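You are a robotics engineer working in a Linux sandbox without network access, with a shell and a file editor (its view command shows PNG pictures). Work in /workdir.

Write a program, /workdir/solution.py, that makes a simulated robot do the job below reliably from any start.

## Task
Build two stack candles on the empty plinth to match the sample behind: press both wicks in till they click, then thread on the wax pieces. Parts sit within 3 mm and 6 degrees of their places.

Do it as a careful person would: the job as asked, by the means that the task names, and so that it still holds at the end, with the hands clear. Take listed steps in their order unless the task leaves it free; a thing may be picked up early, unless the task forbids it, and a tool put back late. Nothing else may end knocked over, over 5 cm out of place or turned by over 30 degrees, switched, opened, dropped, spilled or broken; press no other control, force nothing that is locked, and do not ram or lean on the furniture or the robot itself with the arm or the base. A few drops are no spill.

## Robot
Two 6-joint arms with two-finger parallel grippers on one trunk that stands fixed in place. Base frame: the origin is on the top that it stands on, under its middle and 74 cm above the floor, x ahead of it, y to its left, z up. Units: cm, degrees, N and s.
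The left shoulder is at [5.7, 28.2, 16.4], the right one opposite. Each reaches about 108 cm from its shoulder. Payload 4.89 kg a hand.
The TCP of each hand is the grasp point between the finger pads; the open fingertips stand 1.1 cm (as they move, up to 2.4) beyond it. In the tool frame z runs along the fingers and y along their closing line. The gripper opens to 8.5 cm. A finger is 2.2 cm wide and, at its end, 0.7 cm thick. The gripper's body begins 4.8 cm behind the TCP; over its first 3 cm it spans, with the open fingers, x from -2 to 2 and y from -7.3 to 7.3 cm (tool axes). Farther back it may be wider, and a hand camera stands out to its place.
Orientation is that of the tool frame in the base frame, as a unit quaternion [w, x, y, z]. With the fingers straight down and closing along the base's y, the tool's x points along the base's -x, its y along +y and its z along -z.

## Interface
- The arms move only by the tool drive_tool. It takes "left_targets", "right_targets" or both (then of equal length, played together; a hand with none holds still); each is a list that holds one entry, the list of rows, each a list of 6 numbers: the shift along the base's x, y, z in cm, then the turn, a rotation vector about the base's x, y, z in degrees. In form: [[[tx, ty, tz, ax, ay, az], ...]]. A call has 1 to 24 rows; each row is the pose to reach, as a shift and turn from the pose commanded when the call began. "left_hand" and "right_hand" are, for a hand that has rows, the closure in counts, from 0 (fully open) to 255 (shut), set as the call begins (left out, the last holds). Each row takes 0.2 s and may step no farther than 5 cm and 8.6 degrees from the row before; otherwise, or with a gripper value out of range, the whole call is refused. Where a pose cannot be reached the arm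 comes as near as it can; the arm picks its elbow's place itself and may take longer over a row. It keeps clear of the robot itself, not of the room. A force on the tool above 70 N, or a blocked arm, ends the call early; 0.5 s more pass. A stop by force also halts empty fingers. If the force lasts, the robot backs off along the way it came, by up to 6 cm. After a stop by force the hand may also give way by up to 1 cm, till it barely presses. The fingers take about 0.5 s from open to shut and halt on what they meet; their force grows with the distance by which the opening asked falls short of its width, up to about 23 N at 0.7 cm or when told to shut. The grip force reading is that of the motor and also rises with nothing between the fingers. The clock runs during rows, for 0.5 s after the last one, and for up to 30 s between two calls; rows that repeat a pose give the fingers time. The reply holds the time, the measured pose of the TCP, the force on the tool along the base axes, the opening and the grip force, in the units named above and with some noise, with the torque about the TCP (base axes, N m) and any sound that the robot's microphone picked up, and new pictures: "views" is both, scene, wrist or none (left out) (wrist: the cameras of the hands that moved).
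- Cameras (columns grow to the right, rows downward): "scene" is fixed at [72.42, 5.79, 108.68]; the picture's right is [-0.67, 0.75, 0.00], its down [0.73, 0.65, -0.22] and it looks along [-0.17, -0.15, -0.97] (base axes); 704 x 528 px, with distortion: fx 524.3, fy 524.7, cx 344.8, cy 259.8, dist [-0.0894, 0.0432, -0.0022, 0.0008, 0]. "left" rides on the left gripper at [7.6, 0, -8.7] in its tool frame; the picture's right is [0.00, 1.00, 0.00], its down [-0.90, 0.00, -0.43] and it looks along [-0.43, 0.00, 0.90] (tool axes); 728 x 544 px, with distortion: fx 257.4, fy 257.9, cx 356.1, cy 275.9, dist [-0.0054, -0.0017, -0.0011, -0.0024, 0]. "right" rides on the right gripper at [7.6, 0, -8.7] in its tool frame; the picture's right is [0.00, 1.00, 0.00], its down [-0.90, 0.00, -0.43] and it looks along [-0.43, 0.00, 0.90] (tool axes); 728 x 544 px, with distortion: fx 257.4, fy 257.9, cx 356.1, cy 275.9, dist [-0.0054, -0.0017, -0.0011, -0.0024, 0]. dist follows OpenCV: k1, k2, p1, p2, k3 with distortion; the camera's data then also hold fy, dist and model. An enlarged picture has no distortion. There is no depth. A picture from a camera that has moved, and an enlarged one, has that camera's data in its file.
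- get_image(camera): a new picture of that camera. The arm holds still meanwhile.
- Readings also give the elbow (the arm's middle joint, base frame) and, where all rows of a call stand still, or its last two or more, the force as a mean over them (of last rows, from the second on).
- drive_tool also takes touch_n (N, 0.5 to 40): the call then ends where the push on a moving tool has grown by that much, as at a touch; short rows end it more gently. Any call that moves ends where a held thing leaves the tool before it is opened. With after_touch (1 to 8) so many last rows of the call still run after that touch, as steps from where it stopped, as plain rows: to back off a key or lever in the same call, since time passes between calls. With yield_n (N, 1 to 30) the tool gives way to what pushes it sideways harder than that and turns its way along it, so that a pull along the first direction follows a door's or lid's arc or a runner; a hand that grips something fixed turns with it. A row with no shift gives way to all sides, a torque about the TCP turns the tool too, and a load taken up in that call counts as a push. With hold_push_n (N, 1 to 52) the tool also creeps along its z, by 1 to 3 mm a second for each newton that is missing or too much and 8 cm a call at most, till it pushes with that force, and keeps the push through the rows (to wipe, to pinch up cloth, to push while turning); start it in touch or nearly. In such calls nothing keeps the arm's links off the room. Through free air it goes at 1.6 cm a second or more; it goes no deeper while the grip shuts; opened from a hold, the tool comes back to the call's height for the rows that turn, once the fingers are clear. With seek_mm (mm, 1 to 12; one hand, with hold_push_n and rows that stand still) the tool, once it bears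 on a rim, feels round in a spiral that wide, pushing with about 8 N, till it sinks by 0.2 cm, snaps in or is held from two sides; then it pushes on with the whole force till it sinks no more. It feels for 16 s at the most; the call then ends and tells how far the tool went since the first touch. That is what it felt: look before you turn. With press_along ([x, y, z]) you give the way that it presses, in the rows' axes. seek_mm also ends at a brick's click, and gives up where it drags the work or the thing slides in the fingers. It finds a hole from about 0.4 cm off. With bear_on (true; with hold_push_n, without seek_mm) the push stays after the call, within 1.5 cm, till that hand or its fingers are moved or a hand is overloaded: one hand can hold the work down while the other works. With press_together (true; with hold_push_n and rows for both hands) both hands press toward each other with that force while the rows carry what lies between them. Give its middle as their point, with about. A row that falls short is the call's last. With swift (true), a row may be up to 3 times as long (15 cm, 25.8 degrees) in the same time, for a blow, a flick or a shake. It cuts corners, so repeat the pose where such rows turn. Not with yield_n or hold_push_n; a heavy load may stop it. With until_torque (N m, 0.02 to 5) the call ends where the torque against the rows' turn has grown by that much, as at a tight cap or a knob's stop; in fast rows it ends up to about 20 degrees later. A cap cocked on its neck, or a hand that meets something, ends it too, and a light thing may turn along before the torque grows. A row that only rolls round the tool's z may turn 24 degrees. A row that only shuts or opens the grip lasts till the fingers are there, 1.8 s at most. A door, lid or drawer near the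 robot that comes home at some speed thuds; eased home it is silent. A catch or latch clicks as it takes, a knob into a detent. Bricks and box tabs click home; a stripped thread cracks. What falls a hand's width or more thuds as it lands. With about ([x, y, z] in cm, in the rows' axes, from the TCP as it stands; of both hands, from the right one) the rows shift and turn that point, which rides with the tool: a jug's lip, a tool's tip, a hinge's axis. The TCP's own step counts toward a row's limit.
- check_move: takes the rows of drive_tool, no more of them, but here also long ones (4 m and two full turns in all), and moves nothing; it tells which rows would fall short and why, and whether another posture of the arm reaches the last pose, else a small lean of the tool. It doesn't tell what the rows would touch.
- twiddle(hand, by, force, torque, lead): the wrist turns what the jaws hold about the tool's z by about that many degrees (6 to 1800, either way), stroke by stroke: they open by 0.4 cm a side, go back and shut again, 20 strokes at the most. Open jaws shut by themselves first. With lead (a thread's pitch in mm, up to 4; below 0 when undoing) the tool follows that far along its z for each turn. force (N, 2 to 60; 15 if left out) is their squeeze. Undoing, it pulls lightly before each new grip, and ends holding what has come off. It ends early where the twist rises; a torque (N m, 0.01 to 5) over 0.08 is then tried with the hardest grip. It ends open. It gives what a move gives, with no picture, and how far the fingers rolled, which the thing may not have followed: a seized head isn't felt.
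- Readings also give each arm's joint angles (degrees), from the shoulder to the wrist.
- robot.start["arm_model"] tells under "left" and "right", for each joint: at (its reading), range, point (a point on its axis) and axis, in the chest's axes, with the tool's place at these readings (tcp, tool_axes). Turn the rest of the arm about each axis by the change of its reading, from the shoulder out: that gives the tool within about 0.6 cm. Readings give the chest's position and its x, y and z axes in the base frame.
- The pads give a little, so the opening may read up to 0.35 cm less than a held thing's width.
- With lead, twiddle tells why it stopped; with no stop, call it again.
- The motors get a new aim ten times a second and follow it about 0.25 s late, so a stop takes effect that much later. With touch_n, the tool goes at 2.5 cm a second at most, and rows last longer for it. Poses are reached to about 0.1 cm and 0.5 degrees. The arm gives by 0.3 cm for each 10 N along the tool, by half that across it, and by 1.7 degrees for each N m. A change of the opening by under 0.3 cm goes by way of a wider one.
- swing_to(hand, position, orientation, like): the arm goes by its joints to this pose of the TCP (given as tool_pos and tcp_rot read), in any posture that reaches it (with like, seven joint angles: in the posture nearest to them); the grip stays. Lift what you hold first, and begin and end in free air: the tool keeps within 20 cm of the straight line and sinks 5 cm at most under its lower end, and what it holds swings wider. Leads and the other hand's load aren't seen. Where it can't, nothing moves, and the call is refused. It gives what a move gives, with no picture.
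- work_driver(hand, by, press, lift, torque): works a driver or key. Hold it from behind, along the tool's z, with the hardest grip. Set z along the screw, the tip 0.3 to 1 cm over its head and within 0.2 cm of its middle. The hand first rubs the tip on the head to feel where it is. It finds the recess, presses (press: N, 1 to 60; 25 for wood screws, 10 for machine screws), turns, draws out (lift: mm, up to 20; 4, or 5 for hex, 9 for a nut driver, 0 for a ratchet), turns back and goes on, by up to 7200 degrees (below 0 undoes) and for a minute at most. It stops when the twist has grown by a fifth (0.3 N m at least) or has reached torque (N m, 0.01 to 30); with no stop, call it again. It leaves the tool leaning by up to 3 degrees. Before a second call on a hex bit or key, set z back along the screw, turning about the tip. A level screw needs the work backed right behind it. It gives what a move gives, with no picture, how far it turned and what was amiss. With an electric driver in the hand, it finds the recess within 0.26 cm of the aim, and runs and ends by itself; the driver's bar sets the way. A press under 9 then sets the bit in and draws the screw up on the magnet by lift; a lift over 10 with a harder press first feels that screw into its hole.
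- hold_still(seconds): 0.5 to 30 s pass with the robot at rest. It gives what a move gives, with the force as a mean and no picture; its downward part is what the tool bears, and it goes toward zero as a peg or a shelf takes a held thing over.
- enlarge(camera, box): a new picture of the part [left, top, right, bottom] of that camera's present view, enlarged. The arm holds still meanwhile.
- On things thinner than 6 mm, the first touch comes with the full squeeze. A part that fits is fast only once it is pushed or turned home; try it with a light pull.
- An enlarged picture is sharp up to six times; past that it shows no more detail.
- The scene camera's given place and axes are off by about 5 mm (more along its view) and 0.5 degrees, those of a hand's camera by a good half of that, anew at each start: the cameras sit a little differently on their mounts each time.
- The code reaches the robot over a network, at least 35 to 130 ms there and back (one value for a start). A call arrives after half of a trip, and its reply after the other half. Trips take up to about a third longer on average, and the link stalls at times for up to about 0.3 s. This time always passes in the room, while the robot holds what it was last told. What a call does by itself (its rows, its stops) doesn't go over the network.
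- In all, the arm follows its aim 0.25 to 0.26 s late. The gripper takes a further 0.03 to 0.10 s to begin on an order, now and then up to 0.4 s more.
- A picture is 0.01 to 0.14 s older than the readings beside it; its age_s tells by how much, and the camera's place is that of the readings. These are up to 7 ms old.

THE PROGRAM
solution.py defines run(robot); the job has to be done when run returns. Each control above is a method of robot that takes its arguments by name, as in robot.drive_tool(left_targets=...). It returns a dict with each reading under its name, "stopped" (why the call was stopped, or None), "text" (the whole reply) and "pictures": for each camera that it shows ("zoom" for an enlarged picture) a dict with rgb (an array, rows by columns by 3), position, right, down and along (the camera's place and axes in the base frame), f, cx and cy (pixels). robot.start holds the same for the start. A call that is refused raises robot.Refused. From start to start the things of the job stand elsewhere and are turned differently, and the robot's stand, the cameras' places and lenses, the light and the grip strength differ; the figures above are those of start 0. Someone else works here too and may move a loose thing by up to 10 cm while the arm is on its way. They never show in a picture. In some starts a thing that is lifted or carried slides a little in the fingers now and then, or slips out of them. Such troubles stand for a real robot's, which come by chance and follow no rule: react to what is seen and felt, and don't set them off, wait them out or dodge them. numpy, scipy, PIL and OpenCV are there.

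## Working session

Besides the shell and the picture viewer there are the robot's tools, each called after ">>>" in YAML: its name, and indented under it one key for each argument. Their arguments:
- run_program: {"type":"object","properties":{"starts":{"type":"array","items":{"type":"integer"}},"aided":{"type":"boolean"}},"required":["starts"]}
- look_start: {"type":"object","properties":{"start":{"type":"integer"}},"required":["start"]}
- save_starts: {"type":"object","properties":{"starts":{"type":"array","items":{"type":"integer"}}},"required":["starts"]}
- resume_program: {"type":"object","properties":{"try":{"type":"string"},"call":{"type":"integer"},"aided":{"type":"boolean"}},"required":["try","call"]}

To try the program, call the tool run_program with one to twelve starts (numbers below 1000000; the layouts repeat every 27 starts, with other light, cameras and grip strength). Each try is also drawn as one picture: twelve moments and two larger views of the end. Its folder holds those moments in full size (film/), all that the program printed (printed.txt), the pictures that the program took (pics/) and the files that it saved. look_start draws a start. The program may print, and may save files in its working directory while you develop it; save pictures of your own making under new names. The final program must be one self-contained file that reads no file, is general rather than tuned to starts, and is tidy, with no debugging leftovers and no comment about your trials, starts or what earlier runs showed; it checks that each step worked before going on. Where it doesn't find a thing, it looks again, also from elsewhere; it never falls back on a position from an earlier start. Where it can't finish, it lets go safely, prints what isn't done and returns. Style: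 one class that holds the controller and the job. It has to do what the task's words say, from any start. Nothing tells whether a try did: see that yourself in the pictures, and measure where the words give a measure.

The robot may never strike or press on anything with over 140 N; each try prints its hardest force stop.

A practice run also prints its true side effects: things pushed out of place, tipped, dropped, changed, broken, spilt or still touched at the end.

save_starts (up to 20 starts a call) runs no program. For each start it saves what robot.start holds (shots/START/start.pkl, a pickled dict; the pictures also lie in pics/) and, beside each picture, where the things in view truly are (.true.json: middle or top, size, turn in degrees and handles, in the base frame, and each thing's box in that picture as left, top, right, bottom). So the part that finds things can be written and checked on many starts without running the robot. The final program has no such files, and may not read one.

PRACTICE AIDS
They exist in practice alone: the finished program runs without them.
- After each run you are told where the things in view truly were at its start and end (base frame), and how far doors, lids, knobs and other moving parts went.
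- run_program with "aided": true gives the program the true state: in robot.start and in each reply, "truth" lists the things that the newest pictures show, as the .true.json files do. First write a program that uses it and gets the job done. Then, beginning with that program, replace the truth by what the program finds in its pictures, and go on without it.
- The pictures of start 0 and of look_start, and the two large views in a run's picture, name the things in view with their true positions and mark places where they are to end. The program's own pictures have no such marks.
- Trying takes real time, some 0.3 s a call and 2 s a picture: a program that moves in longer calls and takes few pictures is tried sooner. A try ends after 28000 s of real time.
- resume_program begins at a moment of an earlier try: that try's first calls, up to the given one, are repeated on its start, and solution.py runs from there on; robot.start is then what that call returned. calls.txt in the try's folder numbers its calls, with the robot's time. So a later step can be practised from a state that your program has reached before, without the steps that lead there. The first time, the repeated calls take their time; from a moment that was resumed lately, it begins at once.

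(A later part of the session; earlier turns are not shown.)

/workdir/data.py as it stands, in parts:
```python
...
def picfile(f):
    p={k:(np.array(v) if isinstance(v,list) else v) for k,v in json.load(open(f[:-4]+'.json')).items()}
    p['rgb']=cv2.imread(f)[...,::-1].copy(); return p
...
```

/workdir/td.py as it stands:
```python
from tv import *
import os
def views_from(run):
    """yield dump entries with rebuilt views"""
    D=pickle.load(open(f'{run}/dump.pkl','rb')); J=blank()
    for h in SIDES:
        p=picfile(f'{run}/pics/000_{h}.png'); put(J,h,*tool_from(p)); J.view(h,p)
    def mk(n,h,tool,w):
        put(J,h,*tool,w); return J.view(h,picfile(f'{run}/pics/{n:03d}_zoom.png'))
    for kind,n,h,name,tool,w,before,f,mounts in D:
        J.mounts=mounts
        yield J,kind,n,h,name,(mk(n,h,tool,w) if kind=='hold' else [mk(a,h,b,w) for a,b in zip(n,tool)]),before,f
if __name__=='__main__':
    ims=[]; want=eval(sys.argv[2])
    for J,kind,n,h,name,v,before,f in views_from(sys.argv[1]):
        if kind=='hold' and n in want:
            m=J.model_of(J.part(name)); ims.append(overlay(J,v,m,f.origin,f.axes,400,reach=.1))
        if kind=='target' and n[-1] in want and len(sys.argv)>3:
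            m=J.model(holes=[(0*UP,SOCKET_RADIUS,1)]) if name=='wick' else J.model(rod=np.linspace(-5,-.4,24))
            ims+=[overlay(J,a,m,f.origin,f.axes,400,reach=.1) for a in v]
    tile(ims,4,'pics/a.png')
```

View /workdir/pics/b.png

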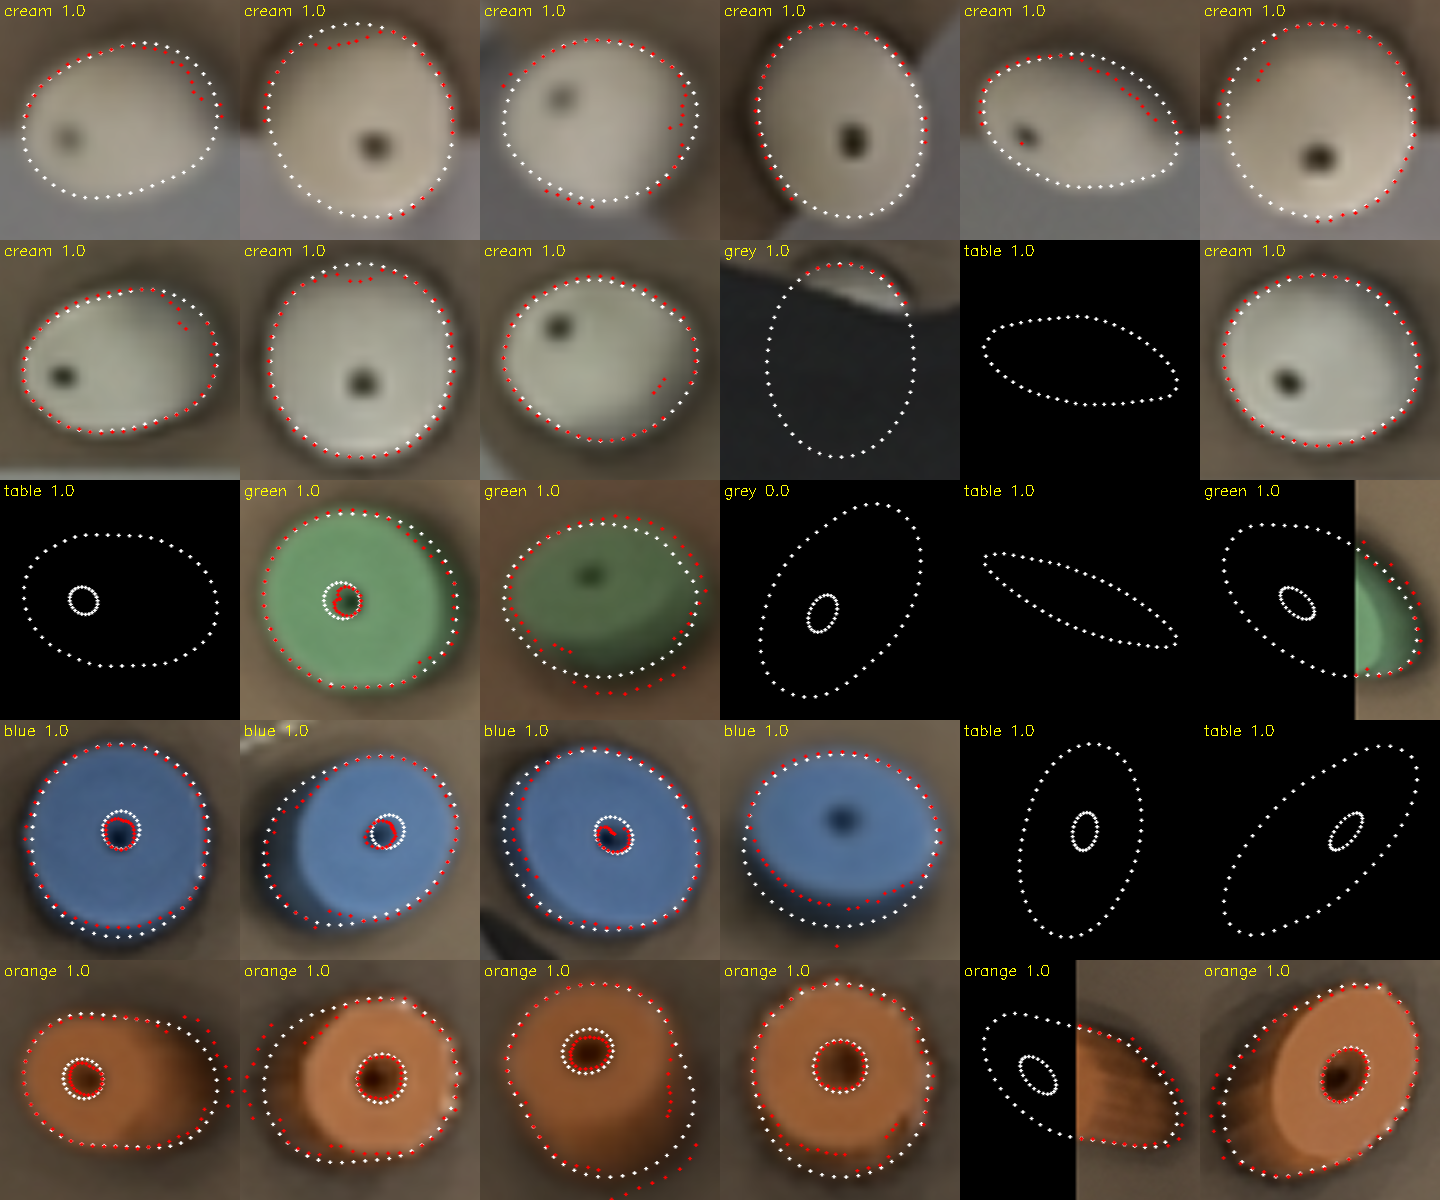

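View /workdir/pics/a.png

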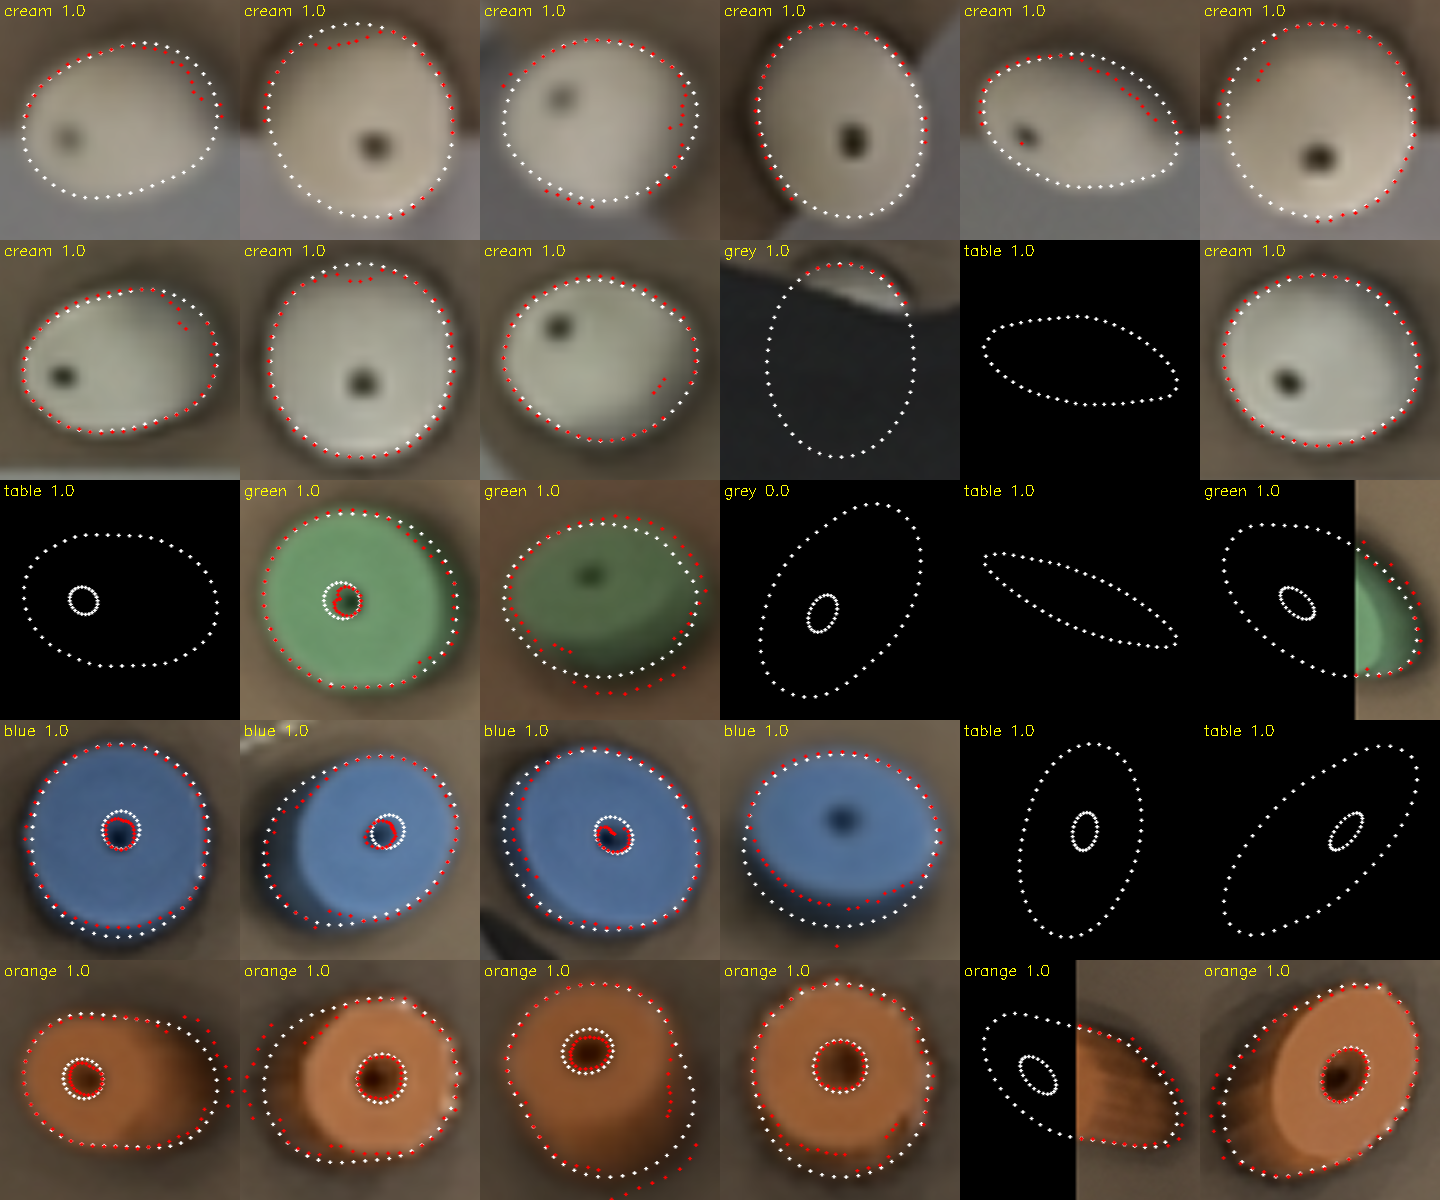

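```bash
cd /workdir && ls runs/015_start2/ ; ls runs/015_start2/pics | grep png | tr '\n' ' '; du -sh runs/015_start2; df -h /workdir | tail -1
```

```text
calls.txt
dump.pkl
film
film.png
log.txt
pics
printed.txt
solution.py
000_left.png 000_right.png 000_scene.png 004_left.png 007_right.png 009_left.png 012_right.png 014_left.png 017_right.png 021_right.png 024_right.png 029_zoom.png 031_zoom.png 034_zoom.png 054_right.png 056_right.png 061_zoom.png 064_zoom.png 066_zoom.png 078_right.png 083_zoom.png 086_zoom.png 088_zoom.png 103_right.png 108_zoom.png 110_zoom.png 112_zoom.png 121_right.png 125_zoom.png 128_zoom.png 130_zoom.png 143_right.png 148_zoom.png 150_zoom.png 152_zoom.png 169_right.png 174_zoom.png 176_zoom.png 178_zoom.png 188_right.png 193_zoom.png 195_zoom.png 197_zoom.png 213_right.png 216_right.png 221_zoom.png 223_zoom.png 225_zoom.png 234_right.png 238_zoom.png 240_zoom.png 243_zoom.png 249_right.png 251_right.png 254_right.png 256_right.png 258_right.png 261_right.png 266_zoom.png 273_right.png 276_right.png 278_right.png 280_right.png 282_right.png 285_right.png 290_zoom.png 296_right.png 298_right.png 300_right.png 302_right.png 305_right.png 308_right.png 312_zoom.png 320_right.png 322_right.png 324_right.png 326_right.png 328_right.png 331_right.png 336_zoom.png 342_right.png 344_right.png 346_right.png 348_right.png 351_right.png 356_zoom.png 362_right.png 364_right.png 366_right.png 368_right.png 371_right.png 376_zoom.png 382_right.png 384_right.png 386_right.png 388_right.png 390_right.png 396_right.png 400_zoom.png 408_right.png 410_right.png 412_right.png 414_right.png 47M	runs/015_start2
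/dev/vda        252G  2.0G   80G   3% /
```

```bash
cd /workdir && python - <<'E'
s=open('td.py').read()
s=s.replace("    def mk(n,h,tool,w):","    Z=dict(zip([int(l.split()[0]) for l in open(f'{run}/calls.txt') if 'enlarge' in l],sorted(glob.glob(f'{run}/pics/*_zoom.png'),key=lambda f:int(f.split('/')[-1].split('_')[0]))))\n    def mk(n,h,tool,w):").replace("picfile(f'{run}/pics/{n:03d}_zoom.png')","picfile(Z[n])")
open('td.py','w').write(s)
E
python td.py runs/015_start2 "[23,27,72,92,107,127,167,193,205,209]" && cp pics/a.png pics/b.png && python td.py runs/015_start2 "[27,54,72]" t && echo done
```

```text
done
```

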